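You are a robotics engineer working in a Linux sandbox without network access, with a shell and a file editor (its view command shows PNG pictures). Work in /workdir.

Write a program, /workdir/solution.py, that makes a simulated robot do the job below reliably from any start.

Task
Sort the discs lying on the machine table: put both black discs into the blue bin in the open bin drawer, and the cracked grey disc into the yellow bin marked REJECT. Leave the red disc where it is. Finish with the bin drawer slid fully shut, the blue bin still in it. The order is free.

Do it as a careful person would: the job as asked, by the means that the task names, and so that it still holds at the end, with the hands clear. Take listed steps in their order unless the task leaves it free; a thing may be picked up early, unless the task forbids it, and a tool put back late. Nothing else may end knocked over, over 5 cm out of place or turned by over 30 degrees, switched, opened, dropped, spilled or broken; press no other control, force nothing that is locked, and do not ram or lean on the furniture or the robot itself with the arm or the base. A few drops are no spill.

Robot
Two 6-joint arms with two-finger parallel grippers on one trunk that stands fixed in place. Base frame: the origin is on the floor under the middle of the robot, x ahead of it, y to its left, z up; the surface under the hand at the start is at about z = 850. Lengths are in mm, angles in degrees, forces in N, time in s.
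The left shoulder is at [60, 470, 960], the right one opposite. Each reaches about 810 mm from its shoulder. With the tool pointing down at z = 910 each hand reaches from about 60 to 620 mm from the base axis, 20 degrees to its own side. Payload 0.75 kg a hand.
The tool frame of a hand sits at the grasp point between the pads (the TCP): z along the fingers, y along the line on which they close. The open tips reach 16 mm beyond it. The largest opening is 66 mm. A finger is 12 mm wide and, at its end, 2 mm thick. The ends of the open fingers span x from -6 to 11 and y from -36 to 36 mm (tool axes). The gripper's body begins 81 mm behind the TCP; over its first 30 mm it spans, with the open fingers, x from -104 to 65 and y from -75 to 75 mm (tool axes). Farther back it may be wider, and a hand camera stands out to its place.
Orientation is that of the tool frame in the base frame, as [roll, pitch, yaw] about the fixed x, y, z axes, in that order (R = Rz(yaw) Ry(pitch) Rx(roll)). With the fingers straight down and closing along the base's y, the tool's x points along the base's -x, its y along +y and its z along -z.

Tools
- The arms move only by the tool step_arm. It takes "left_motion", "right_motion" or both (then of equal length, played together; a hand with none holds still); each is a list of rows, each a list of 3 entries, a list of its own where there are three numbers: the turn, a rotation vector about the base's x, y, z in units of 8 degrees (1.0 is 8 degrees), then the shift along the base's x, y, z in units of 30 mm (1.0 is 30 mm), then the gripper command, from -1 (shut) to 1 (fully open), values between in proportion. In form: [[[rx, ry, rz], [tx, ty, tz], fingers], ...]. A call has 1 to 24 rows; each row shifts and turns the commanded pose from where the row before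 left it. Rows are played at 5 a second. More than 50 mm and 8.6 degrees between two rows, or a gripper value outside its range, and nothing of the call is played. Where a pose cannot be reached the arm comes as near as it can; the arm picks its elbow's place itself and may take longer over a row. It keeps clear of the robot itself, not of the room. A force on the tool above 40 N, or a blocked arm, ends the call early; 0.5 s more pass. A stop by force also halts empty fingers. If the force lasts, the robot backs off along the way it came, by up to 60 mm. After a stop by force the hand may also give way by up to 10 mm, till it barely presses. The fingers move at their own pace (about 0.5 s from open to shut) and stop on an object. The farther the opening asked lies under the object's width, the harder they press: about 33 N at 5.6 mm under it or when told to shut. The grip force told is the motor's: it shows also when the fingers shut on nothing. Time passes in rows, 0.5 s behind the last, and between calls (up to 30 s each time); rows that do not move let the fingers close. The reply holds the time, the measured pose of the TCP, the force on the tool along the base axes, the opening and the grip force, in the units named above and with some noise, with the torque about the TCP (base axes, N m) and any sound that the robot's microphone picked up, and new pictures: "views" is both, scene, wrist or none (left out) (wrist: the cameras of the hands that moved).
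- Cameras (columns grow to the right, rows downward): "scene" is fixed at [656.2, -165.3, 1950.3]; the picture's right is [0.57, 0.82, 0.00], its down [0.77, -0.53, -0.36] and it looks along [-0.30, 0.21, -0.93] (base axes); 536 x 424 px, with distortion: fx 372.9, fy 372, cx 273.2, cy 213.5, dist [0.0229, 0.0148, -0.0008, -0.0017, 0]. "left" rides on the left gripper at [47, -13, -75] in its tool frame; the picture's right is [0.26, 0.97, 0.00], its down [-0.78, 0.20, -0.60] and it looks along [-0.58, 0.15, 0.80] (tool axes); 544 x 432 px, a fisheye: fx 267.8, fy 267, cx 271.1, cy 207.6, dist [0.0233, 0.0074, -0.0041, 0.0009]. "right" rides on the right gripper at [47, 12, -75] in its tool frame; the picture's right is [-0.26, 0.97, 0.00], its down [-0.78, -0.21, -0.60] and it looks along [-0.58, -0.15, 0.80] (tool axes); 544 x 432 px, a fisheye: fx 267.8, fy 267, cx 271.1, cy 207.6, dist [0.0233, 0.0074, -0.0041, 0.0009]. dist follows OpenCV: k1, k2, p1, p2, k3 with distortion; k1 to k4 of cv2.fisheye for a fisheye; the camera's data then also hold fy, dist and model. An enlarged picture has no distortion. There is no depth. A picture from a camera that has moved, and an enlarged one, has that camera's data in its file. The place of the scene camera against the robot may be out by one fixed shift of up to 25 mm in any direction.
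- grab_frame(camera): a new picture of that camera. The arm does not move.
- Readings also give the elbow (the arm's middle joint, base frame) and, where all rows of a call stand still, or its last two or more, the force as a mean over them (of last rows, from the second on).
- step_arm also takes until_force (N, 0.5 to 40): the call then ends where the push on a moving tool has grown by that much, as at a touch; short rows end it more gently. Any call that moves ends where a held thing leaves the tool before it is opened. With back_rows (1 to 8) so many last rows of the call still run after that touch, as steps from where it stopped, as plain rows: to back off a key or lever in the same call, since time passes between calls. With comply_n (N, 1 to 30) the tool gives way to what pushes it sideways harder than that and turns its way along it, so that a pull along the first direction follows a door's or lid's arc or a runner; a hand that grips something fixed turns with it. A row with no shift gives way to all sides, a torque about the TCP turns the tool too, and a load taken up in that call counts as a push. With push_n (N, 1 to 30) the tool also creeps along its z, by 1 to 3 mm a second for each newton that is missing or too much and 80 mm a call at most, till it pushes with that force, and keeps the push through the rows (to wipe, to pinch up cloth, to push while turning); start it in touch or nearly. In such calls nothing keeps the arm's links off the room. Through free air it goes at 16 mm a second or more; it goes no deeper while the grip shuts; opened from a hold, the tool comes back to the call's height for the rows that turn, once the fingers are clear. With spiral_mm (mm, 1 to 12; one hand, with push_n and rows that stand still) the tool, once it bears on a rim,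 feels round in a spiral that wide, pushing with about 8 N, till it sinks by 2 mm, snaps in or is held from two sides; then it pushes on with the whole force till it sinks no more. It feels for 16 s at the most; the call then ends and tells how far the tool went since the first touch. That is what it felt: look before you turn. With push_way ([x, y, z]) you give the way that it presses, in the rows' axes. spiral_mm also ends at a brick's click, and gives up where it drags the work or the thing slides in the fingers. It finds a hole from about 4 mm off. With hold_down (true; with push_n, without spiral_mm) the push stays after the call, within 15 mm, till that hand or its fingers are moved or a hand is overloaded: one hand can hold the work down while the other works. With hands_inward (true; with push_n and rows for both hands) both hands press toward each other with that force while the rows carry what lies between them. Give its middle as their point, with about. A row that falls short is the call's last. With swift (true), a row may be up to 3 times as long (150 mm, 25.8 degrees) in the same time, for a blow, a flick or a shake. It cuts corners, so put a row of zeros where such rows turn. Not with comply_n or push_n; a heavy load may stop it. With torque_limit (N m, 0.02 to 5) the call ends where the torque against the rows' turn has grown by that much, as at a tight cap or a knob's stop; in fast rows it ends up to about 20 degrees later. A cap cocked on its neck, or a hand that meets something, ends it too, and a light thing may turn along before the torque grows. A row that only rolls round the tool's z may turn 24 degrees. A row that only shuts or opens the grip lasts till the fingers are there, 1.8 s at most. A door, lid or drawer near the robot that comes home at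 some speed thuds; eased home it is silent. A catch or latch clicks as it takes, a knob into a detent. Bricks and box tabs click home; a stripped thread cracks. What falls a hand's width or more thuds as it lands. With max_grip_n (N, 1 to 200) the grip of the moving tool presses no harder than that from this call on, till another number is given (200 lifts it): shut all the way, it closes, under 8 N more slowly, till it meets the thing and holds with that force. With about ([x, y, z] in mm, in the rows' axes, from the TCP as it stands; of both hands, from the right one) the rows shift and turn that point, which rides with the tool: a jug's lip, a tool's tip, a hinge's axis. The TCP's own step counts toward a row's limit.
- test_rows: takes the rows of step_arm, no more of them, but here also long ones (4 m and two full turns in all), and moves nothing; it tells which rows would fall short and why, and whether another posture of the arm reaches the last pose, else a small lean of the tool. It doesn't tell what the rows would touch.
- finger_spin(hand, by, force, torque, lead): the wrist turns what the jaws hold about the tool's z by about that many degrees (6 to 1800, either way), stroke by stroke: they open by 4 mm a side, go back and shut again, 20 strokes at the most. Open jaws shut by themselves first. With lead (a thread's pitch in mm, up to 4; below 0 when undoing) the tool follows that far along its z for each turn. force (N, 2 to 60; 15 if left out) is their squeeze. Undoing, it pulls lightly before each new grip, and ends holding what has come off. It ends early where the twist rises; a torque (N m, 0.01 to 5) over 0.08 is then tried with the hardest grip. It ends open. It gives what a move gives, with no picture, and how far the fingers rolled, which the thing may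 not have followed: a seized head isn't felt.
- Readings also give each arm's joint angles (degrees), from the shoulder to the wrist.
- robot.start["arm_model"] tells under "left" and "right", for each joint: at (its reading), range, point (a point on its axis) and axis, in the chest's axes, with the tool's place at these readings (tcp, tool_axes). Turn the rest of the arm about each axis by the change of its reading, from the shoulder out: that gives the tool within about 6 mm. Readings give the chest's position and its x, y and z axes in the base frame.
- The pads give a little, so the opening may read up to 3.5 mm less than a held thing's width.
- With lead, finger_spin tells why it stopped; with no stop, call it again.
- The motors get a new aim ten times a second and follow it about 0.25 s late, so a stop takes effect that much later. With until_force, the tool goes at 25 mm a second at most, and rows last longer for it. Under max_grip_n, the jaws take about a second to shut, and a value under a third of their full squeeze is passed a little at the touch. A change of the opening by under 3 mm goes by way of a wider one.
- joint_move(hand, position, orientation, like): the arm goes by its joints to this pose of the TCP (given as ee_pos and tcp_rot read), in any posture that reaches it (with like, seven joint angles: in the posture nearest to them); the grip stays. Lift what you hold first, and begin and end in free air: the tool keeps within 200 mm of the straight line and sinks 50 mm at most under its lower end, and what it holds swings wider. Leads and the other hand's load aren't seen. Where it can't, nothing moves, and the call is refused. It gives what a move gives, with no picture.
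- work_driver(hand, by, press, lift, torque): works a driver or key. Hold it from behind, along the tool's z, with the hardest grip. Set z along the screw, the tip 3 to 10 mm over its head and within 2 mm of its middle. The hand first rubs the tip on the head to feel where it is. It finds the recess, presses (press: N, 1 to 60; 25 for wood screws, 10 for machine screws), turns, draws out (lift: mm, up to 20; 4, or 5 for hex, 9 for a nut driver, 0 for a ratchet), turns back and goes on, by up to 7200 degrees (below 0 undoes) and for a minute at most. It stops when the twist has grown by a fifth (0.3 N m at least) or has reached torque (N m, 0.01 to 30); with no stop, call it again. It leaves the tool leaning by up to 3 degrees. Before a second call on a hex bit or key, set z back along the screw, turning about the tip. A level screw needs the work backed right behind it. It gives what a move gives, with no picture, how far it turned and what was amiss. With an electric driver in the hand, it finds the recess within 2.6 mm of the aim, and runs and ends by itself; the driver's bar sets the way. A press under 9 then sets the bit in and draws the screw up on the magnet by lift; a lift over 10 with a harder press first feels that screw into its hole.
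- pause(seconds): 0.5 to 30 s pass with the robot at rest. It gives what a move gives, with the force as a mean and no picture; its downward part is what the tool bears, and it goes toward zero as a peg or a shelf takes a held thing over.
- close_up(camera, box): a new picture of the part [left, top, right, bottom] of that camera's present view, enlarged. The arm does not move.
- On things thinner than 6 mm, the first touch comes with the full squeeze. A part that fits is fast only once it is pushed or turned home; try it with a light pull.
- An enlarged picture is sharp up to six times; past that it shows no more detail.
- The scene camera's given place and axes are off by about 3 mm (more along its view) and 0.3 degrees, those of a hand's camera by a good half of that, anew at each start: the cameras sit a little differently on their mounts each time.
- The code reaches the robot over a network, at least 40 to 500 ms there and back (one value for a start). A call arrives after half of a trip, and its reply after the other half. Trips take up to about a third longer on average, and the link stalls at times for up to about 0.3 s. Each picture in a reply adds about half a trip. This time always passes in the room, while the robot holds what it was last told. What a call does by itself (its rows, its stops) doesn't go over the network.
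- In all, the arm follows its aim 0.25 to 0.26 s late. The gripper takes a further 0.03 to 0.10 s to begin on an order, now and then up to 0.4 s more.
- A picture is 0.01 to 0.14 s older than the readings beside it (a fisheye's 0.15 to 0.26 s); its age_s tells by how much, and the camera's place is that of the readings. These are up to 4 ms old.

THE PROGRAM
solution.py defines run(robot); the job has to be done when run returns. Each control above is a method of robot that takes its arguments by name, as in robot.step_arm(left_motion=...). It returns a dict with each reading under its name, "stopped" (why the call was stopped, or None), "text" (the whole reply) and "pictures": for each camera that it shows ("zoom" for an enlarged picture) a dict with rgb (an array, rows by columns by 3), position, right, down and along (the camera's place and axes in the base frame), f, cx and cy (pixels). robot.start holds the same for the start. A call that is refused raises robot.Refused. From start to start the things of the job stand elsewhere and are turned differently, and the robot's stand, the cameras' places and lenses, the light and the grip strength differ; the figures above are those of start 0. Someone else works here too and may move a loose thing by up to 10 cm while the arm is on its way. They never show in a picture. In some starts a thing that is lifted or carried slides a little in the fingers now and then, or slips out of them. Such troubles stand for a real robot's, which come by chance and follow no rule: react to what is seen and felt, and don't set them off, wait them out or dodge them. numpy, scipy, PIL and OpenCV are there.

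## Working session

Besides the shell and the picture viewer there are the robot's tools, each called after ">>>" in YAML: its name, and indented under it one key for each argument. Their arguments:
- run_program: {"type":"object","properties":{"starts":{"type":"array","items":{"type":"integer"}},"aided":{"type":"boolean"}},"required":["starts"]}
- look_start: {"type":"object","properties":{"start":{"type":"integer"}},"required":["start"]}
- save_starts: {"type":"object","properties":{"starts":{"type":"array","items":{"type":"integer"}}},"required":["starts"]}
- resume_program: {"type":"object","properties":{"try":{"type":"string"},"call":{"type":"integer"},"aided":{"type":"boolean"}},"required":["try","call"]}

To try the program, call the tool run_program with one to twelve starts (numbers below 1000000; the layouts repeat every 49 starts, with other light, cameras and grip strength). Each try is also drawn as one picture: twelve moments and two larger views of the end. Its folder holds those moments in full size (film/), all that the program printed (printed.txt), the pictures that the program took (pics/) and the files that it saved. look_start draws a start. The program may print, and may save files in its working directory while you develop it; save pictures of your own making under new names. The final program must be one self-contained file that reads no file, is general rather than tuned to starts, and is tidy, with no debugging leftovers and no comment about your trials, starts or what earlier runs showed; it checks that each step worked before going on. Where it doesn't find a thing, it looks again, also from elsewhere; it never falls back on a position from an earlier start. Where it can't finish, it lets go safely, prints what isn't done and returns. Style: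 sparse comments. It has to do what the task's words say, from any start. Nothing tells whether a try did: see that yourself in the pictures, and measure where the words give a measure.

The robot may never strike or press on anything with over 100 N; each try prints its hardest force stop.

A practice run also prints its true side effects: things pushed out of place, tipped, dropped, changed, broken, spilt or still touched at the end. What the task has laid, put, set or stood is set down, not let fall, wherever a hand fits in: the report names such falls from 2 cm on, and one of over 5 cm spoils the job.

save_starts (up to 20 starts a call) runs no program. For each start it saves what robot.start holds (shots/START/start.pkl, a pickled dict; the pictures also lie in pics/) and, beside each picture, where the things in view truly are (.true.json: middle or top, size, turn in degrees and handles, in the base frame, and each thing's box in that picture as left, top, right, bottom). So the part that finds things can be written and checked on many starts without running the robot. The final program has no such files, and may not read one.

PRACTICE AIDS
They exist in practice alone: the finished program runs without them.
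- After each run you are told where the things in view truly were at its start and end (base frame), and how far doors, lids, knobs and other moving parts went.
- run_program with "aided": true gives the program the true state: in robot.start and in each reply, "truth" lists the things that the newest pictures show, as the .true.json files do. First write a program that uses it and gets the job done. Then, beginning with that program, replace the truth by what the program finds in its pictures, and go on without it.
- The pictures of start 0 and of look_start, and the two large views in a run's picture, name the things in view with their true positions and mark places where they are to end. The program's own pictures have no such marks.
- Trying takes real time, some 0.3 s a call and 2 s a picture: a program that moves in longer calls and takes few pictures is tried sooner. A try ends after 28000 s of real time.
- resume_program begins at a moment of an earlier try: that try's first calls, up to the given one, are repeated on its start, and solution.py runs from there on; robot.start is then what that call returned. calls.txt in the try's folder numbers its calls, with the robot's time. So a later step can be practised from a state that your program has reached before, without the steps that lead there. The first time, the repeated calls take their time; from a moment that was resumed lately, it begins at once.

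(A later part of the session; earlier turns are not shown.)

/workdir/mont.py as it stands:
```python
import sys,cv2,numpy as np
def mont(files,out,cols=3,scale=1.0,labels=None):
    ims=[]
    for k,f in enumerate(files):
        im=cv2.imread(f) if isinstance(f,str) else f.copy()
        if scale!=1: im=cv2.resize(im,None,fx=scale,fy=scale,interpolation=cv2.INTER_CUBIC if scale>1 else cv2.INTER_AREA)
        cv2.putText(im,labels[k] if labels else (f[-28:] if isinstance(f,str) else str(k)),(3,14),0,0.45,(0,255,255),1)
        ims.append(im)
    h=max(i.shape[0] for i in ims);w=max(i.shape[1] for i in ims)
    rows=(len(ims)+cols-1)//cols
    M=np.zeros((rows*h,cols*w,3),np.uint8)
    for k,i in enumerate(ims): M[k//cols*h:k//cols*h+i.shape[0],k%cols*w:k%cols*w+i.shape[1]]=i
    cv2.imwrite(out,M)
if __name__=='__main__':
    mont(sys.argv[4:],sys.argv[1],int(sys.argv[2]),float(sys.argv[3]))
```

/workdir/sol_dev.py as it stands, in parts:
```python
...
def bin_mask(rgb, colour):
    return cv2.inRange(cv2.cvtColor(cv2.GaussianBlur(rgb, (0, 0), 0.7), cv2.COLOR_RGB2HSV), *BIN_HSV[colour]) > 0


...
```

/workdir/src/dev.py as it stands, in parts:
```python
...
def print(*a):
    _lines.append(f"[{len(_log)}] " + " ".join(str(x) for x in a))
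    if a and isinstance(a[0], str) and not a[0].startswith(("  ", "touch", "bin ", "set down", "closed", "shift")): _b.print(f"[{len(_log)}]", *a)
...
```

>>> run_program:
  starts: [0]

```text
start 0: the program ran to its end; ended at 1627 s after 932 calls; force stops 0; side effects: none; picture: runs/006_start0/film.png
truly, at the start (base frame, mm): black disc middle [495.0, 53.0, 852.0], turned 77.0 degrees; blue bin middle [663.0, 337.0, 902.0], turned -90.0 degrees; black disc middle [328.0, 158.0, 852.0], turned -112.0 degrees; grey disc middle [319.0, 54.0, 852.0], turned -84.0 degrees; parts bin middle [353.0, -143.0, 889.0], turned -5.0 degrees; bin drawer middle [649.0, 200.0, 884.0], slid to 170.0 (shut 0.0, open 170.0); red disc middle [362.0, 450.0, 852.0], turned -90.0 degrees
truly, at the end (base frame, mm): black disc middle [495.0, 53.0, 852.0], turned 77.0 degrees; blue bin middle [689.0, 337.0, 902.0], turned -90.0 degrees; black disc middle [399.0, 1.0, 852.0], turned -62.0 degrees; grey disc middle [319.0, 54.0, 852.0], turned -84.0 degrees; parts bin middle [353.0, -143.0, 889.0], turned -5.0 degrees; bin drawer middle [674.0, 200.0, 884.0], slid to 144.4 (shut 0.0, open 170.0); red disc middle [362.0, 450.0, 852.0], turned -90.0 degrees
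truly, parts that move: bin drawer slides from 0 (shut) to 170 (open) mm: 170 at the start, 144.4 to 170 on the way, 144.4 at the end; top machine drawer slides from 0 (shut) to 360 (open) mm: 0 at the start, 0 to 0 on the way, 0 at the end; suction pen button slides from 0 (shut) to 3 (open) mm: -0 at the start, -0 to -0 on the way, -0 at the end; upper locking lever turns from 0 (shut) to 42 (open) degrees: -0 at the start, -0 to -0 on the way, -0 at the end; lower locking lever turns from 0 (shut) to 36 (open) degrees: 0 at the start, 0 to 0 on the way, 0 at the end
=np.float64(0.005264801206896763), match=np.float64(0.6960007246705013)) was Bin(foot=array([666.8 , 339.94, 862.  ]), yaw=np.float64(-0.011096545711618777), match=np.float64(0.9822338520864895))
[824] bin blue Bin(foot=array([667.36, 336.35, 909.06]), yaw=np.float64(0.0033188309210245848), match=np.float64(0.8216607993373369)) was Bin(foot=array([666.87, 340.26, 862.  ]), yaw=np.float64(-0.016118425422067872), match=np.float64(0.9313665380315216))
[829] bin blue Bin(foot=array([663.37, 332.38, 867.56]), yaw=np.float64(0.005109245912506388), match=np.float64(0.6934590561633176)) was Bin(foot=array([666.82, 340.26, 862.  ]), yaw=np.float64(-0.016126702331840548), match=np.float64(0.9310518731988473))
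[834] bin blue Bin(foot=array([667.6 , 335.97, 908.38]), yaw=np.float64(-0.0008320197930751227), match=np.float64(0.8054439616299089)) was Bin(foot=array([666.8, 340.3, 862. ]), yaw=np.float64(-0.018494675728959464), match=np.float64(0.9304000288049544))
[839] bin blue Bin(foot=array([667.8 , 336.22, 908.82]), yaw=np.float64(-0.0002765991122579692), match=np.float64(0.8172728768926926)) was Bin(foot=array([666.9 , 340.24, 862.  ]), yaw=np.float64(-0.01882572086603851), match=np.float64(0.9279285791737449))
[882] bin blue Bin(foot=array([666.52, 340.17, 909.23]), yaw=np.float64(-0.025934552537787425), match=np.float64(0.8535551960557738)) was Bin(foot=array([666.77, 339.94, 862.  ]), yaw=np.float64(-0.010745370823748601), match=np.float64(0.9820629346553742))
[887] bin blue Bin(foot=array([666.79, 337.96, 908.12]), yaw=np.float64(-0.014431137349879553), match=np.float64(0.8132822966507177)) was Bin(foot=array([666.93, 340.29, 862.  ]), yaw=np.float64(-0.0165721324567194), match=np.float64(0.9227636363636363))
[892] bin blue Bin(foot=array([666.65, 339.3 , 908.33]), yaw=np.float64(-0.02032032617744406), match=np.float64(0.8414662529092319)) was Bin(foot=array([666.9 , 340.29, 862.  ]), yaw=np.float64(-0.015953034105312014), match=np.float64(0.922149801551178))
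[897] bin blue Bin(foot=array([667.38, 335.79, 904.98]), yaw=np.float64(0.002762350977860706), match=np.float64(0.8085761099788195)) was Bin(foot=array([666.85, 340.28, 862.  ]), yaw=np.float64(-0.018381268445605503), match=np.float64(0.920769707350851))
[902] bin blue Bin(foot=array([663.95, 333.36, 871.4 ]), yaw=np.float64(0.0050632579542924105), match=np.float64(0.7053347189746254)) was Bin(foot=array([666.89, 340.27, 862.  ]), yaw=np.float64(-0.019143267924205176), match=np.float64(0.9190026610286881))
```

```bash
cd /workdir && ls runs/006_start0 runs/006_start0/pics | head -30; cut -c1-260 runs/006_start0/dev.txt | head -40; tail -32 runs/006_start0/dev.txt | cut -c1-200
```

```text
runs/006_start0:
calls.txt
dev.txt
film
film.png
log.pkl
pics
printed.txt
solution.py

runs/006_start0/pics:
000_left.json
000_left.png
000_right.json
000_right.png
000_scene.json
000_scene.png
003_left.json
003_left.png
007_left.json
007_left.png
012_right.json
012_right.png
016_right.json
016_right.png
019_scene.json
019_scene.png
020_zoom.json
020_zoom.png
021_zoom.json
[20] shift [-12.53  -1.04   1.25] [array([ 0.9, -0. , -3.8, -1.7, -2.4]), array([-0.3, -0.2,  3.9, -2. ,  0.1])]
[26] Disc(kind='black', top=array([333., 162., 855.]), score=np.float64(0.9227311611175537)) [(np.float64(2.3), 'left', np.float64(0.1), array([ 0.,  0., -1.]), 64.0, True), (np.float64(57.6), 'right', np.float64(27.6), array([ 0.52,  0.38, -0.77]), 64.0, Fals
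[41] touch miss [ 0.1 -1.  -2.2] tilt [ 0.4 -0.6  0.3] foot [333.3 160.5 847.2] lag [  1.4   0.9 -10.4]
[42] closed 38.9
[47] bin blue Bin(foot=array([664.5 , 340.91, 905.96]), yaw=np.float64(-0.01750850153138961), match=np.float64(0.8821921162164368)) was Bin(foot=array([666.76, 339.93, 862.  ]), yaw=np.float64(-0.008890298755644732), match=np.float64(0.9791573670294956))
[52] bin blue Bin(foot=array([664.47, 340.67, 906.84]), yaw=np.float64(-0.02296942543903846), match=np.float64(0.8757939879435207)) was Bin(foot=array([666.79, 340.29, 862.  ]), yaw=np.float64(-0.018504900547965608), match=np.float64(0.9438100087285424))
[57] bin blue Bin(foot=array([664.35, 340.68, 905.64]), yaw=np.float64(-0.018850230022639636), match=np.float64(0.8751578861589863)) was Bin(foot=array([666.86, 340.2 , 862.  ]), yaw=np.float64(-0.016856928416295602), match=np.float64(0.9443756825627958))
[62] bin blue Bin(foot=array([664.45, 340.25, 904.83]), yaw=np.float64(-0.017332862148207617), match=np.float64(0.8584231561099673)) was Bin(foot=array([666.81, 340.24, 862.  ]), yaw=np.float64(-0.017776638968281855), match=np.float64(0.9438234972876542))
[67] bin blue Bin(foot=array([664.69, 340.55, 905.15]), yaw=np.float64(-0.020387224734672138), match=np.float64(0.869019162986671)) was Bin(foot=array([666.83, 340.29, 862.  ]), yaw=np.float64(-0.018575198966261475), match=np.float64(0.9417673606056195))
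[89] Disc(kind='black', top=array([405.,   4., 855.]), score=np.float64(0.9317560791969299)) [(np.float64(4.7), 'left', np.float64(2.6), array([ 0.1 , -0.08, -0.99]), 64.0, True), (np.float64(36.8), 'right', np.float64(6.8), array([ 0.09,  0.08, -0.99]), 64.0,
[104] touch miss [ 0.7 -1.1 -3.4] tilt [-0.  -0.2  1.2] foot [404.6   0.2 845.9] lag [ 2.6 -1.2 -6.9]
[105] closed 38.8
[110] bin blue Bin(foot=array([664.51, 340.33, 902.74]), yaw=np.float64(-0.022802640971321342), match=np.float64(0.8537398948277215)) was Bin(foot=array([666.78, 339.99, 862.  ]), yaw=np.float64(-0.010184063828233558), match=np.float64(0.9797517962116263))
[115] bin blue Bin(foot=array([665.04, 339.89, 905.15]), yaw=np.float64(-0.019181620406771405), match=np.float64(0.8515673981191223)) was Bin(foot=array([666.89, 340.28, 862.  ]), yaw=np.float64(-0.017055883208868305), match=np.float64(0.9213660760238218))
[120] bin blue Bin(foot=array([665.08, 338.58, 905.99]), yaw=np.float64(-0.02214569920341347), match=np.float64(0.8269238338909664)) was Bin(foot=array([666.89, 340.25, 862.  ]), yaw=np.float64(-0.016895982404470544), match=np.float64(0.9309044306114976))
[125] bin blue Bin(foot=array([663.03, 333.31, 869.49]), yaw=np.float64(0.004525337611946956), match=np.float64(0.7154241190012396)) was Bin(foot=array([666.93, 340.24, 862.  ]), yaw=np.float64(-0.018240942584590858), match=np.float64(0.9314782990237302))
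[130] bin blue Bin(foot=array([662.56, 332.71, 867.8 ]), yaw=np.float64(0.002658102842540533), match=np.float64(0.6967815788315062)) was Bin(foot=array([666.95, 340.3 , 862.  ]), yaw=np.float64(-0.020305423647633436), match=np.float64(0.9307068196769241))
[153] Disc(kind='black', top=array([405.,   4., 855.]), score=np.float64(0.9370721578598022)) [(np.float64(4.8), 'left', np.float64(2.6), array([ 0.1 , -0.08, -0.99]), 64.0, True), (np.float64(36.9), 'right', np.float64(6.9), array([ 0.09,  0.08, -0.99]), 64.0
[168] touch miss [ 0.9 -1.8 -3.4] tilt [ 0.  -0.3  0.9] foot [404.7   0.  845.7] lag [ 2.2  0.2 -5.8]
[169] closed 39.1
[174] bin blue Bin(foot=array([663.69, 338.29, 880.49]), yaw=np.float64(-0.0024887323618827395), match=np.float64(0.8047405020352781)) was Bin(foot=array([666.79, 339.97, 862.  ]), yaw=np.float64(-0.011380305499848031), match=np.float64(0.98155603730085))
[179] bin blue Bin(foot=array([665.26, 340.42, 906.49]), yaw=np.float64(-0.018654254480920063), match=np.float64(0.8756578430602466)) was Bin(foot=array([666.9 , 340.23, 862.  ]), yaw=np.float64(-0.01718651640227442), match=np.float64(0.930039641755983))
[184] bin blue Bin(foot=array([665.26, 340.39, 906.55]), yaw=np.float64(-0.02299766105347656), match=np.float64(0.8524399239100897)) was Bin(foot=array([666.91, 340.24, 862.  ]), yaw=np.float64(-0.018482581490199657), match=np.float64(0.9292006166042722))
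[189] bin blue Bin(foot=array([665.24, 340.47, 905.71]), yaw=np.float64(-0.023239568022170864), match=np.float64(0.8537667334039963)) was Bin(foot=array([666.87, 340.34, 862.  ]), yaw=np.float64(-0.0187661719641814), match=np.float64(0.9327777369850944))
[194] bin blue Bin(foot=array([665.34, 340.69, 909.32]), yaw=np.float64(-0.026935863393190207), match=np.float64(0.8594447680062124)) was Bin(foot=array([666.93, 340.3 , 862.  ]), yaw=np.float64(-0.019438343828940496), match=np.float64(0.9325879765395895))
[216] Disc(kind='black', top=array([404.,   3., 855.]), score=np.float64(0.9289584755897522)) [(np.float64(4.8), 'left', np.float64(2.6), array([ 0.07, -0.1 , -0.99]), 64.0, True), (np.float64(35.3), 'right', np.float64(5.3), array([ 0.23, -0.09, -0.97]), 64.0
[231] touch miss [ 0.7 -1.4 -3.2] tilt [-0.1 -0.1  0.9] foot [403.7  -0.9 845.4] lag [ 2.5 -1.5 -6. ]
[232] closed 38.7
[237] bin blue Bin(foot=array([664.52, 340.03, 907.02]), yaw=np.float64(-0.02601599987248493), match=np.float64(0.8687772336405353)) was Bin(foot=array([666.82, 339.99, 862.  ]), yaw=np.float64(-0.010446453028325475), match=np.float64(0.9821280991735537))
[242] bin blue Bin(foot=array([665.05, 340.39, 905.69]), yaw=np.float64(-0.02071071182904527), match=np.float64(0.8836543668291174)) was Bin(foot=array([666.95, 340.23, 862.  ]), yaw=np.float64(-0.017235430813617114), match=np.float64(0.9318490261526611))
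[247] bin blue Bin(foot=array([665.11, 339.94, 905.42]), yaw=np.float64(-0.023797536441223066), match=np.float64(0.8569352000612042)) was Bin(foot=array([666.97, 340.28, 862.  ]), yaw=np.float64(-0.017868334761518057), match=np.float64(0.9312642662543259))
[252] bin blue Bin(foot=array([665.13, 340.06, 906.05]), yaw=np.float64(-0.0221790623169289), match=np.float64(0.8707051032333463)) was Bin(foot=array([666.88, 340.28, 862.  ]), yaw=np.float64(-0.017781159890716935), match=np.float64(0.929264349232013))
[257] bin blue Bin(foot=array([665.18, 340.4 , 905.51]), yaw=np.float64(-0.018840339658121596), match=np.float64(0.8750394321766561)) was Bin(foot=array([666.91, 340.25, 862.  ]), yaw=np.float64(-0.018485230605046254), match=np.float64(0.9292250027560357))
[279] Disc(kind='black', top=array([405.,   4., 855.]), score=np.float64(0.9346688985824585)) [(np.float64(4.8), 'left', np.float64(2.6), array([ 0.1 , -0.08, -0.99]), 64.0, True), (np.float64(36.8), 'right', np.float64(6.8), array([ 0.09,  0.08, -0.99]), 64.0
[294] touch miss [-1.8 -0.3 -3.1] tilt [ 0.3 -0.8  0.1] foot [404.5   0.1 845.5] lag [ 1.   0.3 -4.9]
[295] closed 39.0
[300] bin blue Bin(foot=array([665.  , 339.98, 903.64]), yaw=np.float64(-0.02402377714565329), match=np.float64(0.8612862547288777)) was Bin(foot=array([666.75, 339.92, 862.  ]), yaw=np.float64(-0.01040407556107148), match=np.float64(0.9820278877603719))
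[305] bin blue Bin(foot=array([664.73, 340.39, 905.06]), yaw=np.float64(-0.029283475974462903), match=np.float64(0.8706923682140048)) was Bin(foot=array([666.89, 340.26, 862.  ]), yaw=np.float64(-0.016940723012675463), match=np.float64(0.9287306750484265))
[310] bin blue Bin(foot=array([665.16, 338.61, 905.3 ]), yaw=np.float64(-0.018773867624990004), match=np.float64(0.8410028809468193)) was Bin(foot=array([666.91, 340.3 , 862.  ]), yaw=np.float64(-0.019539268736379345), match=np.float64(0.928368017524644))
[315] bin blue Bin(foot=array([665.06, 340.31, 905.66]), yaw=np.float64(-0.02637473383360156), match=np.float64(0.8556849608538153)) was Bin(foot=array([666.87, 340.32, 862.  ]), yaw=np.float64(-0.01834264248762274), match=np.float64(0.931925311506559))
[689] bin blue Bin(foot=array([666.8 , 340.57, 908.79]), yaw=np.float64(-0.027957312716511584), match=np.float64(0.8629840238288654)) was Bin(foot=array([666.9 , 340.29, 862.  ]), yaw=np.float64(-0.01
[694] bin blue Bin(foot=array([663.88, 333.22, 870.66]), yaw=np.float64(0.0016473253240891772), match=np.float64(0.7015054134495105)) was Bin(foot=array([666.88, 340.23, 862.  ]), yaw=np.float64(-0.01
[716] Disc(kind='black', top=array([404.,   6., 855.]), score=np.float64(0.9282360672950745)) [(np.float64(4.3), 'left', np.float64(2.2), array([ 0.11, -0.05, -0.99]), 64.0, True), (np.float64(35.9), 
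[731] touch miss [ 2.4 -1.4 -3.7] tilt [ 0.1 -0.4  0.7] foot [403.6   2.2 846.1] lag [-0.4 -2.1 -6.5]
[740] touch miss [ -1.5  -0.2 -12.1] tilt [ 0.9 -1.3  0.2] foot [403.1   2.2 845.9] lag [-3.7 -5.9  3.8]
[750] touch miss [ 0.6 -2.2 -3.4] tilt [ 0.6 -0.7  0.2] foot [403.4   2.1 846.1] lag [-2.2 -3.9  1.9]
[751] closed 39.1
[756] bin blue Bin(foot=array([666.36, 340.15, 909.33]), yaw=np.float64(-0.027124777771165398), match=np.float64(0.8839590443686007)) was Bin(foot=array([666.76, 339.95, 862.  ]), yaw=np.float64(-0.00
[761] bin blue Bin(foot=array([663.39, 333.07, 867.45]), yaw=np.float64(0.004099031008691689), match=np.float64(0.7011913658944037)) was Bin(foot=array([666.87, 340.26, 862.  ]), yaw=np.float64(-0.017
[766] bin blue Bin(foot=array([663.46, 332.69, 867.97]), yaw=np.float64(0.007372927311956712), match=np.float64(0.6929805186199585)) was Bin(foot=array([666.81, 340.34, 862.  ]), yaw=np.float64(-0.018
[771] bin blue Bin(foot=array([667.68, 336.09, 907.95]), yaw=np.float64(-0.0008653608078126318), match=np.float64(0.8210044181427587)) was Bin(foot=array([666.85, 340.28, 862.  ]), yaw=np.float64(-0.0
[776] bin blue Bin(foot=array([667.45, 336.1 , 908.45]), yaw=np.float64(-0.005922751821010763), match=np.float64(0.7947305863708399)) was Bin(foot=array([666.87, 340.29, 862.  ]), yaw=np.float64(-0.01
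[798] Disc(kind='black', top=array([405.,   5., 855.]), score=np.float64(0.9311150908470154)) [(np.float64(4.5), 'left', np.float64(2.3), array([ 0.1 , -0.08, -0.99]), 64.0, True), (np.float64(35.6), 
[813] touch miss [-2.8 -0.9 -2.4] tilt [ 0.3 -0.8  0.3] foot [404.6   1.5 845.8] lag [-2.6 -1.5 -3.2]
[814] closed 39.0
[819] bin blue Bin(foot=array([663.52, 333.01, 868.68]), yaw=np.float64(0.005264801206896763), match=np.float64(0.6960007246705013)) was Bin(foot=array([666.8 , 339.94, 862.  ]), yaw=np.float64(-0.011
[824] bin blue Bin(foot=array([667.36, 336.35, 909.06]), yaw=np.float64(0.0033188309210245848), match=np.float64(0.8216607993373369)) was Bin(foot=array([666.87, 340.26, 862.  ]), yaw=np.float64(-0.01
[829] bin blue Bin(foot=array([663.37, 332.38, 867.56]), yaw=np.float64(0.005109245912506388), match=np.float64(0.6934590561633176)) was Bin(foot=array([666.82, 340.26, 862.  ]), yaw=np.float64(-0.016
[834] bin blue Bin(foot=array([667.6 , 335.97, 908.38]), yaw=np.float64(-0.0008320197930751227), match=np.float64(0.8054439616299089)) was Bin(foot=array([666.8, 340.3, 862. ]), yaw=np.float64(-0.0184
[839] bin blue Bin(foot=array([667.8 , 336.22, 908.82]), yaw=np.float64(-0.0002765991122579692), match=np.float64(0.8172728768926926)) was Bin(foot=array([666.9 , 340.24, 862.  ]), yaw=np.float64(-0.0
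[861] Disc(kind='black', top=array([403.,   8., 855.]), score=np.float64(0.9276900887489319)) [(np.float64(4.3), 'left', np.float64(2.2), array([ 0.11, -0.05, -0.99]), 64.0, True), (np.float64(35.9), 
[876] touch miss [-4.  -0.1 -1.3] tilt [ 0.3 -0.6  0.7] foot [398.4   4.7 847.6] lag [-2.3 -1.  -5.5]
[877] closed 38.9
[882] bin blue Bin(foot=array([666.52, 340.17, 909.23]), yaw=np.float64(-0.025934552537787425), match=np.float64(0.8535551960557738)) was Bin(foot=array([666.77, 339.94, 862.  ]), yaw=np.float64(-0.01
[887] bin blue Bin(foot=array([666.79, 337.96, 908.12]), yaw=np.float64(-0.014431137349879553), match=np.float64(0.8132822966507177)) was Bin(foot=array([666.93, 340.29, 862.  ]), yaw=np.float64(-0.01
[892] bin blue Bin(foot=array([666.65, 339.3 , 908.33]), yaw=np.float64(-0.02032032617744406), match=np.float64(0.8414662529092319)) was Bin(foot=array([666.9 , 340.29, 862.  ]), yaw=np.float64(-0.015
[897] bin blue Bin(foot=array([667.38, 335.79, 904.98]), yaw=np.float64(0.002762350977860706), match=np.float64(0.8085761099788195)) was Bin(foot=array([666.85, 340.28, 862.  ]), yaw=np.float64(-0.018
[902] bin blue Bin(foot=array([663.95, 333.36, 871.4 ]), yaw=np.float64(0.0050632579542924105), match=np.float64(0.7053347189746254)) was Bin(foot=array([666.89, 340.27, 862.  ]), yaw=np.float64(-0.01
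[920]   push [-7.8 -0.1 -0.1] [-0.3 -1.4  4. ] True
[921]   push [15.8 -1.1 -1.5] [ 6.1 -0.3  5.5] True
[922]   push [24.3 -0.7 -1.4] [27.5  0.6  6.8] True
[932] [530. 204. 886.] {'black': 2, 'grey': 1}
```

View /workdir/runs/006_start0/film.png

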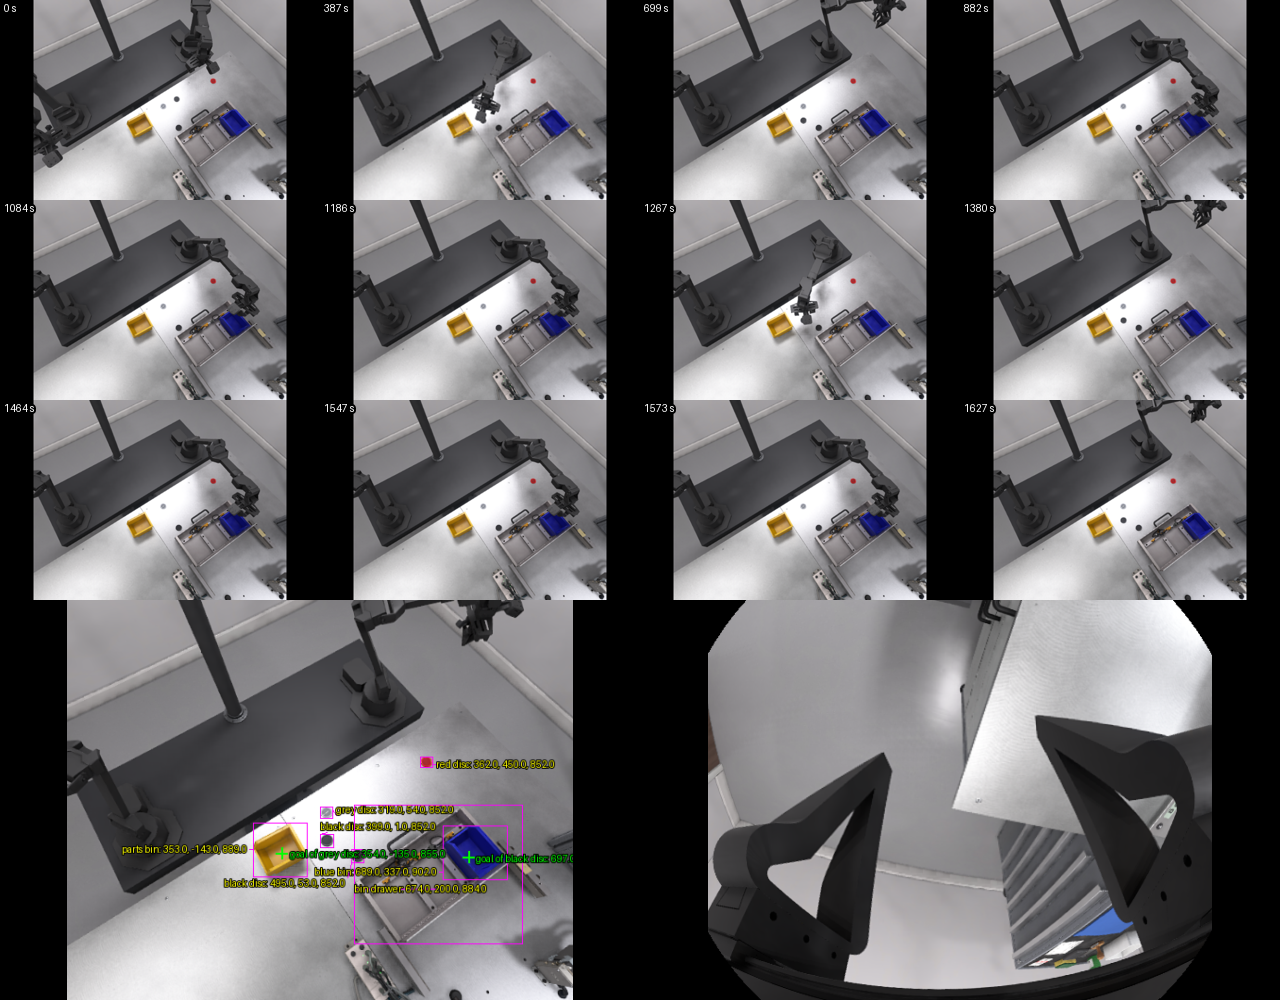

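```bash
cd /workdir && cat > ld.py <<'EOF'
import pickle, cv2, numpy as np
def unpack(r):
    r=dict(r); r["pictures"]={c:{**p,"rgb":cv2.imdecode(p["rgb"],1)} for c,p in r["pictures"].items()}
    return r
def load(run):
    s,l=pickle.load(open(f"runs/{run}/log.pkl","rb"))
    return unpack(s),l
EOF
python3 - <<'EOF'
from ld import *
s,l=load("006_start0")
for i in list(range(40,52))+list(range(914,925)):
    n,k,r=l[i]
    print(i+1,n,len(k.get("left_motion",[])),r.get("clock"),r.get("left_ee_pos"),r.get("left_tcp_rot"),r.get("left_ft_force"),r.get("left_joint angles"))
EOF
ls runs/006_start0/pics | grep -E "^0(4|5)" | grep png
```

```text
41 grab_frame 0 None None None None None
42 step_arm 2 75.0 [335.0, 162.6, 865.2] [176.4, 0.8, 156.3] [0.2, 0.3, 20.5] [49.9, 20.2, 0.0, 101.2, -4.2, 59.6, 28.4]
43 step_arm 4 76.6 [330.4, 165.3, 871.6] [175.6, -1.7, 156.0] [-1.4, 2.8, -7.9] [50.0, 20.2, 0.0, 99.9, -3.6, 63.5, 27.6]
44 step_arm 6 82.3 [332.8, 162.9, 987.0] [174.7, -3.1, 157.2] [-0.8, 1.9, -8.3] [50.0, 14.5, 0.0, 85.0, -3.3, 85.7, 27.4]
45 step_arm 14 85.8 [631.6, 354.9, 1007.1] [168.0, -1.0, 86.4] [-30.5, 6.3, -11.6] [12.3, 43.5, 0.0, 33.8, -2.8, 91.0, -81.7]
46 step_arm 2 87.0 [631.8, 355.2, 1007.2] [168.0, -1.0, 86.4] [-26.6, 5.1, -7.6] [12.3, 43.5, 0.0, 33.7, -2.8, 91.0, -81.8]
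47 grab_frame 0 None None None None None
48 grab_frame 0 None None None None None
49 close_up 0 None None None None None
50 step_arm 1 93.5 [632.4, 355.7, 1007.3] [167.9, -1.1, 86.0] [-8.4, 1.1, -0.3] [12.2, 43.6, 0.0, 33.5, -2.8, 91.0, -82.2]
51 step_arm 2 94.7 [632.5, 355.7, 1007.2] [167.9, -1.1, 86.0] [-21.7, 3.0, -5.2] [12.2, 43.7, 0.0, 33.5, -2.8, 91.0, -82.2]
52 grab_frame 0 None None None None None
915 step_arm 7 1599.8 [399.1, 18.0, 971.5] [175.8, 3.3, 122.8] [-1.5, 1.5, -8.9] [54.6, 45.7, 0.0, 36.1, -4.1, 94.9, -3.0]
916 step_arm 1 1601.3 [397.6, 26.3, 974.9] [176.7, 1.3, 122.2] [10.6, -13.8, -0.8] [53.9, 45.6, 0.0, 35.4, -3.2, 97.5, -4.4]
917 step_arm 13 1604.7 [405.7, 344.8, 974.5] [170.6, 47.3, 151.2] [11.1, -5.4, 0.5] [22.5, -18.1, 0.0, 139.3, -23.8, 12.0, 19.1]
918 step_arm 5 1607.2 [470.4, 323.4, 920.9] [170.8, 50.1, 150.6] [-2.4, 1.4, 4.3] [20.8, 1.6, 0.0, 133.0, -153.3, 5.8, 147.9]
919 step_arm 4 1608.8 [489.2, 323.5, 892.9] [170.7, 49.8, 150.4] [-11.8, 3.7, 3.5] [19.6, 8.7, 0.0, 130.6, -169.8, 9.8, 163.5]
920 step_arm 4 1610.3 [519.4, 322.6, 896.1] [170.7, 50.7, 151.2] [-12.7, 2.5, 0.1] [18.2, 12.3, 0.0, 124.7, -172.6, 8.4, 166.0]
921 step_arm 4 1611.9 [543.1, 321.5, 894.7] [170.3, 50.4, 150.7] [-15.6, 3.5, 2.9] [17.3, 15.6, 0.0, 119.4, -176.2, 6.0, 168.6]
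922 step_arm 4 1613.0 [551.7, 321.8, 895.0] [170.0, 49.7, 150.9] [-16.5, 3.7, 1.4] [17.0, 16.7, 0.0, 117.2, -171.2, 4.4, 163.4]
923 step_arm 7 1615.2 [488.9, 321.6, 890.6] [169.8, 49.1, 150.9] [14.0, -4.1, -5.2] [20.8, 9.0, 0.0, 130.3, -156.2, 9.9, 151.1]
924 step_arm 8 1617.6 [374.0, 347.7, 970.3] [167.9, 46.7, 150.8] [13.1, -3.9, -2.2] [27.8, -23.5, 0.0, 144.5, -43.0, 16.5, 40.8]
925 step_arm 3 1619.0 [331.1, 352.5, 987.3] [166.7, 46.7, 150.7] [12.2, -4.9, -0.7] [35.1, -34.7, 0.0, 148.3, -41.4, 26.9, 42.3]
042_left.png
048_left.png
056_left.png
057_scene.png
058_zoom.png
```

```bash
cd /workdir && python3 - <<'EOF'
from ld import *
s,l=load("006_start0")
for i in (919,920,921,922):
    print(l[i][1]); print(l[i][2]["text"][:900]); print()
EOF
python3 mont.py v/a.png 2 1.2 runs/006_start0/pics/042_left.png runs/006_start0/pics/048_left.png runs/006_start0/pics/056_left.png runs/006_start0/pics/058_zoom.png; ls runs/006_start0/film
```

```text
{'left_motion': [[[-0.008227708275916507, -0.014293989580563977, 0.01223677549538482], [0.2484752514938047, -0.010090709401098744, 0.02820501462487073], -1.0], [[-0.008145550522152796, -0.014398861092811075, 0.012273392767371877], [0.24887365647025111, -0.007884977415962642, 0.028205014624874517], -1.0], [[-0.008062701098953922, -0.014503168165750068, 0.012310243901468338], [0.24925691308741685, -0.005675781134230343, 0.02820501462487073], -1.0], [[-0.007979164232733494, -0.014606906281312414, 0.012347328383020094], [0.24962499784746417, -0.0034632137776952733, 0.02820501462487073], -1.0]]}
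clock: 1610.3
left_ee_pos: [519.4, 322.6, 896.1]
left_tcp_rot: [170.7, 50.7, 151.2]
left_ft_force: [-12.7, 2.5, 0.1]
left_moment: [-0.09, -0.35, 0.04]
left_gripper_width: 0.2
left_finger_force: 25.7
left_joint angles: [18.2, 12.3, 0.0, 124.7, -172.6, 8.4, 166.0]
left_elbow: [177.4, 434.9, 1242.0]
right_ee_pos: [184.3, -686.3, 1104.3]
right_tcp_rot: [-176.2, -2.3, 119.9]
right_ft_force: [0.0, -0.5, 0.4]
right_moment: [-0.02, 0.03, 0.0]
right_gripper_width: 66.1
right_finger_force: 0.0
right_joint angles: [-57.2, -18.6, 0.0, 100.9, -3.7, 100.2, 2.2]
right_elbow: [39.7, -436.9, 1262.8]
left joints allow a turn about the tool's z of: [340.0, -10.0]
chest position: [-0.1, 0.1, 960.0]
chest axes: [[1.0, 0.0, 0.0], [0.0, 1.0, 0.0], [0.0, 0.0, 1.0]]

{'left_motion': [[[0.004263129932918579, 0.01469298171433334, -0.015926313839377083], [0.25016091186017014, -0.0025627201500507605, 0.001538347958205577], -1.0], [[0.004041428689159811, 0.014445053125369376, -0.016013165670119133], [0.25050022844899333, -0.0003753590058257335, 0.001538347958205577], -1.0], [[0.003821312848130889, 0.014195250444055951, -0.01609815383472157], [0.2508247562382129, 0.0018150325354326924, 0.0015383479582017875], -1.0], [[0.003602802081814348, 0.013943590040968649, -0.0161812747258397], [0.25113447469677413, 0.00400836489145604, 0.001538347958205577], -1.0]]}
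clock: 1611.9
left_ee_pos: [543.1, 321.5, 894.7]
left_tcp_rot: [170.3, 50.4, 150.7]
left_ft_force: [-15.6, 3.5, 2.9]
left_moment: [-0.18, -0.39, 0.09]
left_gripper_width: 0.2
left_finger_force: 26.1
left_joint angles: [17.3, 15.6, 0.0, 119.4, -176.2, 6.0, 168.6]
left_elbow: [191.6, 428.3, 1231.2]
left hand out of reach, approached as far as the arm can: row 4 (row 4: joint 4 at its end (1 is at the shoulder); short by 6.0 mm and 1.0 degrees)
right_ee_pos: [184.3, -686.3, 1104.3]
right_tcp_rot: [-176.2, -2.3, 119.9]
right_ft_force: [-0.4, 0.1, 0.1]
right_moment: [0.01, 0.0, 0.02]
right_gripper_width: 66.1
right_finger_force: 0.2
right_joint angles: [-57.2, -18.6, 0.0, 100.9, -3.7, 100.2, 2.2]
right_elbow: [39.7, -436.9, 1262.8]
left joints allow a turn about the tool's z of: [340.0, -10.0]
chest position: [-0.2, 0.1, 960.0]
chest axes: [[1.0, 0.0, 0.0001], [0.0, 1.0, 0.0], [-0.0001, 0.0, 

{'left_motion': [[[-0.0117111047670242, 0.026187999479721256, -0.021034061998028777], [0.24996495982638484, 0.006608379111677702, 0.013205014624869211], -1.0], [[-0.012051633481359495, 0.02576942089099411, -0.021150736507919515], [0.2502410789528312, 0.00879304349046303, 0.013205014624873002], -1.0], [[-0.012390005692017363, 0.025348007657853836, -0.021263902706280372], [0.2505024342753321, 0.010980350771243744, 0.013205014624873002], -1.0], [[-0.012726184077381766, 0.024923791478577487, -0.02137355133410256], [0.2507490074909773, 0.013170211564295186, 0.013205014624869211], -1.0]]}
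clock: 1613.0
left_ee_pos: [551.7, 321.8, 895.0]
left_tcp_rot: [170.0, 49.7, 150.9]
left_ft_force: [-16.5, 3.7, 1.4]
left_moment: [-0.02, -0.43, 0.04]
left_gripper_width: 0.2
left_finger_force: 25.8
left_joint angles: [17.0, 16.7, 0.0, 117.2, -171.2, 4.4, 163.4]
left_elbow: [197.4, 429.6, 1230.6]
left hand out of reach, approached as far as the arm can: row 2 (row 2: joint 4 at its end (1 is at the shoulder); short by 6.0 mm and 1.0 degrees)
right_ee_pos: [184.3, -686.3, 1104.3]
right_tcp_rot: [-176.2, -2.3, 119.9]
right_ft_force: [0.4, -0.9, -0.6]
right_moment: [0.05, 0.0, 0.02]
right_gripper_width: 66.1
right_finger_force: 0.1
right_joint angles: [-57.2, -18.6, 0.0, 100.9, -3.7, 100.2, 2.2]
right_elbow: [39.7, -436.9, 1262.8]
left joints allow a turn about the tool's z of: [340.0, -20.0]
chest position: [-0.2, 0.1, 960.0]
chest axes: [[1.0, 0.0, 0.0001], [0.0, 1.0, 0.0], [-0.0001, 0.0,

{'left_motion': [[[0.005305593687171717, -0.007101065099827951, 0.0020934853443828286], [-0.32319851747559675, -0.012833414000980762, 0.014654633341050764], -1.0], [[0.005169739500445377, -0.007357516450664795, 0.002068726156521116], [-0.32277373697219974, -0.009314824060786956, 0.014654633341050764], -1.0], [[0.005031578791506619, -0.007612673762430897, 0.002042592539650386], [-0.32231937933825067, -0.005801542643812733, 0.014654633341050764], -1.0], [[0.0048911252047305264, -0.00786651384026305, 0.0020150854577073666], [-0.3218354915682767, -0.002293792415213147, 0.014654633341046974], -1.0], [[0.0047483926369193755, -0.008119013643278276, 0.0019862059252760953], [-0.32132212223308065, 0.0012082043247024405, 0.014654633341050764], -1.0], [[0.004603395235496141, -0.00837015028745804, 0.0019559550075694426], [-0.32077932147714516, 0.004704225651194823, 0.014654633341050764], -1.0], [[0.00445614739665397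, -0.00861990104855396, 0.00192433382037817], [-0.3202071410158965, 0.008194050025811824, 0.014654633341050764], -1.0]]}
clock: 1615.2
left_ee_pos: [488.9, 321.6, 890.6]
left_tcp_rot: [169.8, 49.1, 150.9]
left_ft_force: [14.0, -4.1, -5.2]
left_moment: [0.05, 0.4, -0.15]
left_gripper_width: 0.2
left_finger_force: 25.6
left_joint angles: [20.8, 9.0, 0.0, 130.3, -156.2, 9.9, 151.1]
left_elbow: [161.2, 431.9, 1245.0]
right_ee_pos: [184.3, -686.3, 1104.3]
right_tcp_rot: [-176.2, -2.3, 119.9]
right_ft_force: [-0.2, 0.6, 0.5]
right_moment: [0.02, 0.01, 0.02]
right_gripper_width: 66.1
right_finger_force: 0.0
right_joint angles: [-57.2, -18.6, 0.0, 100.9, -3.7, 100.2, 2.2]
right_elbow: [39.7, -436.9, 1262.8]
left joints allow a turn about the tool's z of: [330.0, -20.0]
chest position: [-0.1, 0.1, 960.0]
chest axes: [[1.0, 0.0, 0.0], [0.0, 1.0, 0.0], [0.0, 0.0, 1.0]]

00_0s.png
01_387s.png
02_699s.png
03_882s.png
04_1084s.png
05_1186s.png
06_1267s.png
07_1380s.png
08_1464s.png
09_1547s.png
10_1573s.png
11_1627s.png
```

View /workdir/v/a.png

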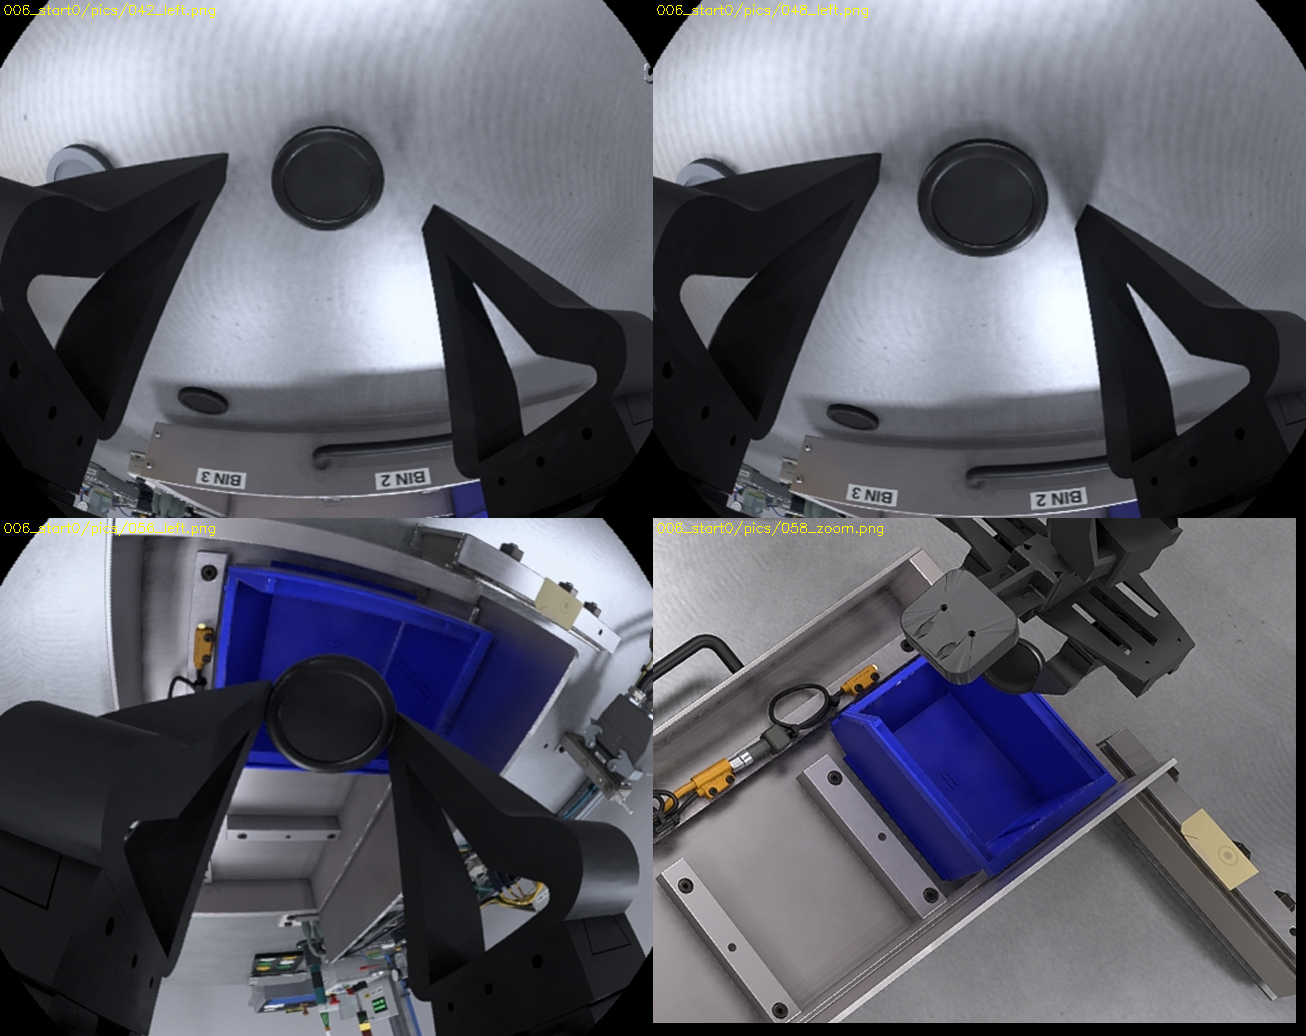

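```bash
cd /workdir && python3 - <<'EOF'
from ld import *
import sol_dev as S
s,l=load("006_start0")
print([k for k in l[920][2]])
p=l[46][2]["pictures"]["left"]; rgb=p["rgb"]
hsv=cv2.cvtColor(cv2.GaussianBlur(rgb,(0,0),0.7),cv2.COLOR_RGB2HSV)
m=S.bin_mask(rgb,"blue")
a=rgb[...,::-1].copy(); b=a.copy(); b[m]=(0,255,0)
sat=cv2.applyColorMap(hsv[...,1],cv2.COLORMAP_TURBO); 
chroma=np.clip(rgb[...,2].astype(int)-rgb[...,:2].max(-1),0,255).astype(np.uint8)
cv2.imwrite("v/a.png",np.vstack([np.hstack([a,b]),np.hstack([sat,cv2.applyColorMap(np.clip(chroma*2.0,0,255).astype(np.uint8),cv2.COLORMAP_TURBO)])]))
print(hsv[150,340:480:6])
EOF
```

```text
['stopped', 'text', 'clock', 'left_ee_pos', 'left_tcp_rot', 'left_ft_force', 'left_moment', 'left_gripper_width', 'left_finger_force', 'left_joint angles', 'left_elbow', 'left hand out of reach, approached as far as the arm can', 'right_ee_pos', 'right_tcp_rot', 'right_ft_force', 'right_moment', 'right_gripper_width', 'right_finger_force', 'right_joint angles', 'right_elbow', "left joints allow a turn about the tool's z of", 'chest position', 'chest axes', 'pictures']Traceback (most recent call last):
  File "<stdin>", line 6, in <module>
cv2.error: OpenCV(4.12.0) /io/opencv/modules/imgproc/src/color.simd_helpers.hpp:92: error: (-15:Bad number of channels) in function 'cv::impl::{anonymous}::CvtHelper<VScn, VDcn, VDepth, sizePolicy>::CvtHelper(cv::InputArray, cv::OutputArray, int) [with VScn = cv::impl::{anonymous}::Set<3, 4>; VDcn = cv::impl::{anonymous}::Set<3>; VDepth = cv::impl::{anonymous}::Set<0, 5>; cv::impl::{anonymous}::SizePolicy sizePolicy = cv::impl::<unnamed>::NONE; cv::InputArray = const cv::_InputArray&; cv::OutputArray = const cv::_OutputArray&]'
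> Invalid number of channels in input image:
>     'VScn::contains(scn)'
> where
>     'scn' is 1
```

View /workdir/v/a.png

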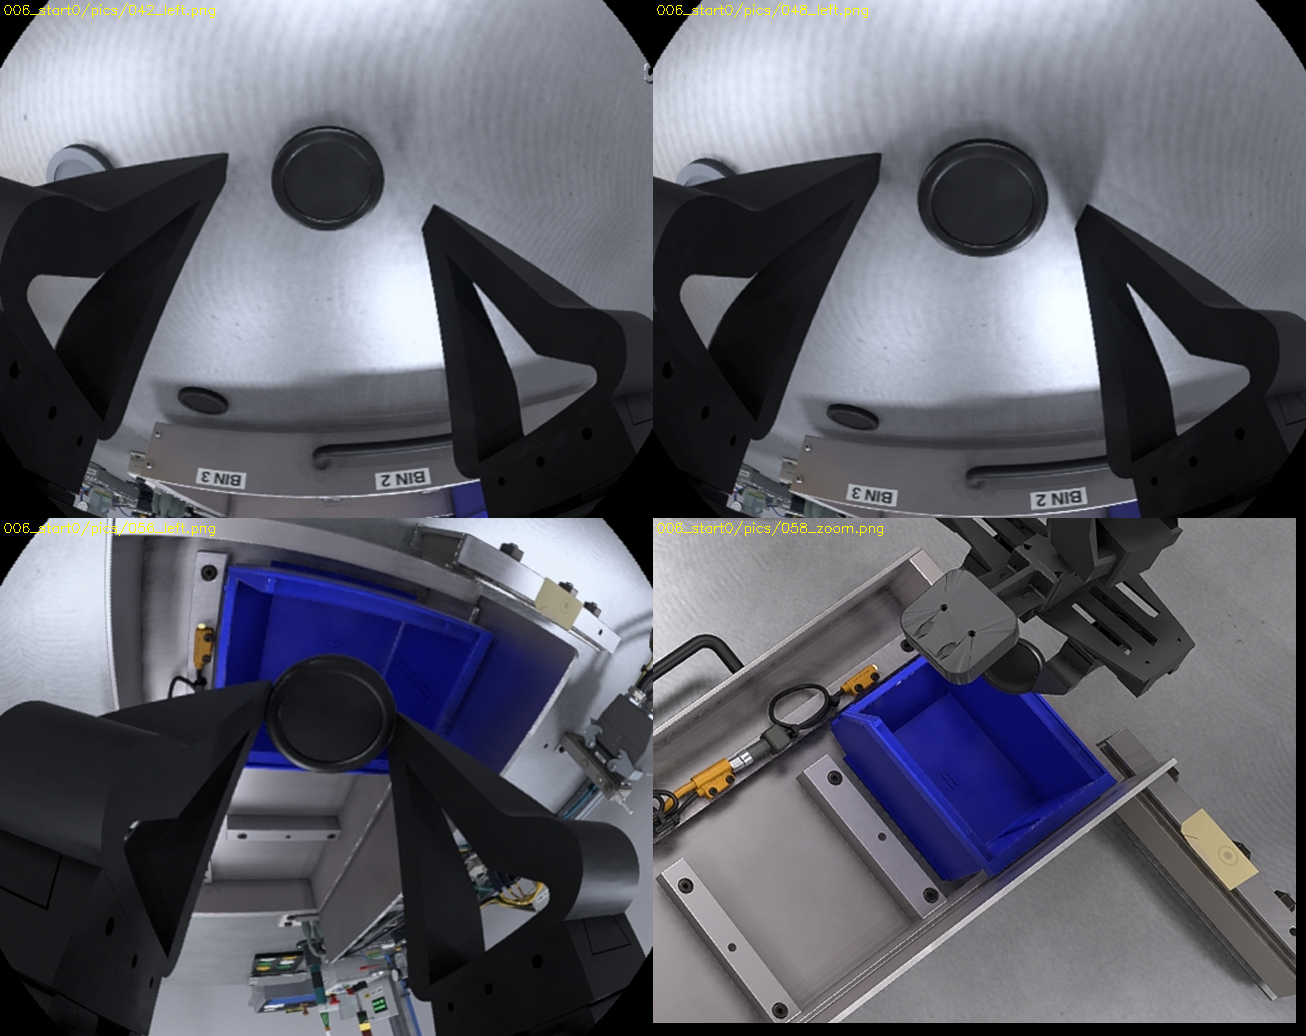

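```bash
cd /workdir && python3 - <<'EOF'
from ld import *
import sol_dev as S
s,l=load("006_start0")
p=unpack(l[46][2])["pictures"]["left"]; rgb=p["rgb"]
hsv=cv2.cvtColor(cv2.GaussianBlur(rgb,(0,0),0.7),cv2.COLOR_RGB2HSV)
m=S.bin_mask(rgb,"blue")
a=rgb[...,::-1].copy(); b=a.copy(); b[m]=(0,255,0)
sat=cv2.applyColorMap(hsv[...,1],cv2.COLORMAP_TURBO); 
chroma=np.clip(rgb[...,2].astype(int)-rgb[...,:2].max(-1),0,255).astype(np.uint8)
cv2.imwrite("v/b.png",np.vstack([np.hstack([a,b]),np.hstack([sat,cv2.applyColorMap(np.clip(chroma*2.0,0,255).astype(np.uint8),cv2.COLORMAP_TURBO)])]))
print(hsv[150,340:480:8].T)
EOF
```

```text
[[119 119 120 119 119 118 119 119 119 119 119 119 120 120 121 113 110 111]
 [235 237 242 237 222 210 217 202 203 194 187 181 165 149 143  24  26  30]
 [ 90  87  76  86  99  91  53  77  78  79  75  72  71  72  75 194  87  86]]
```

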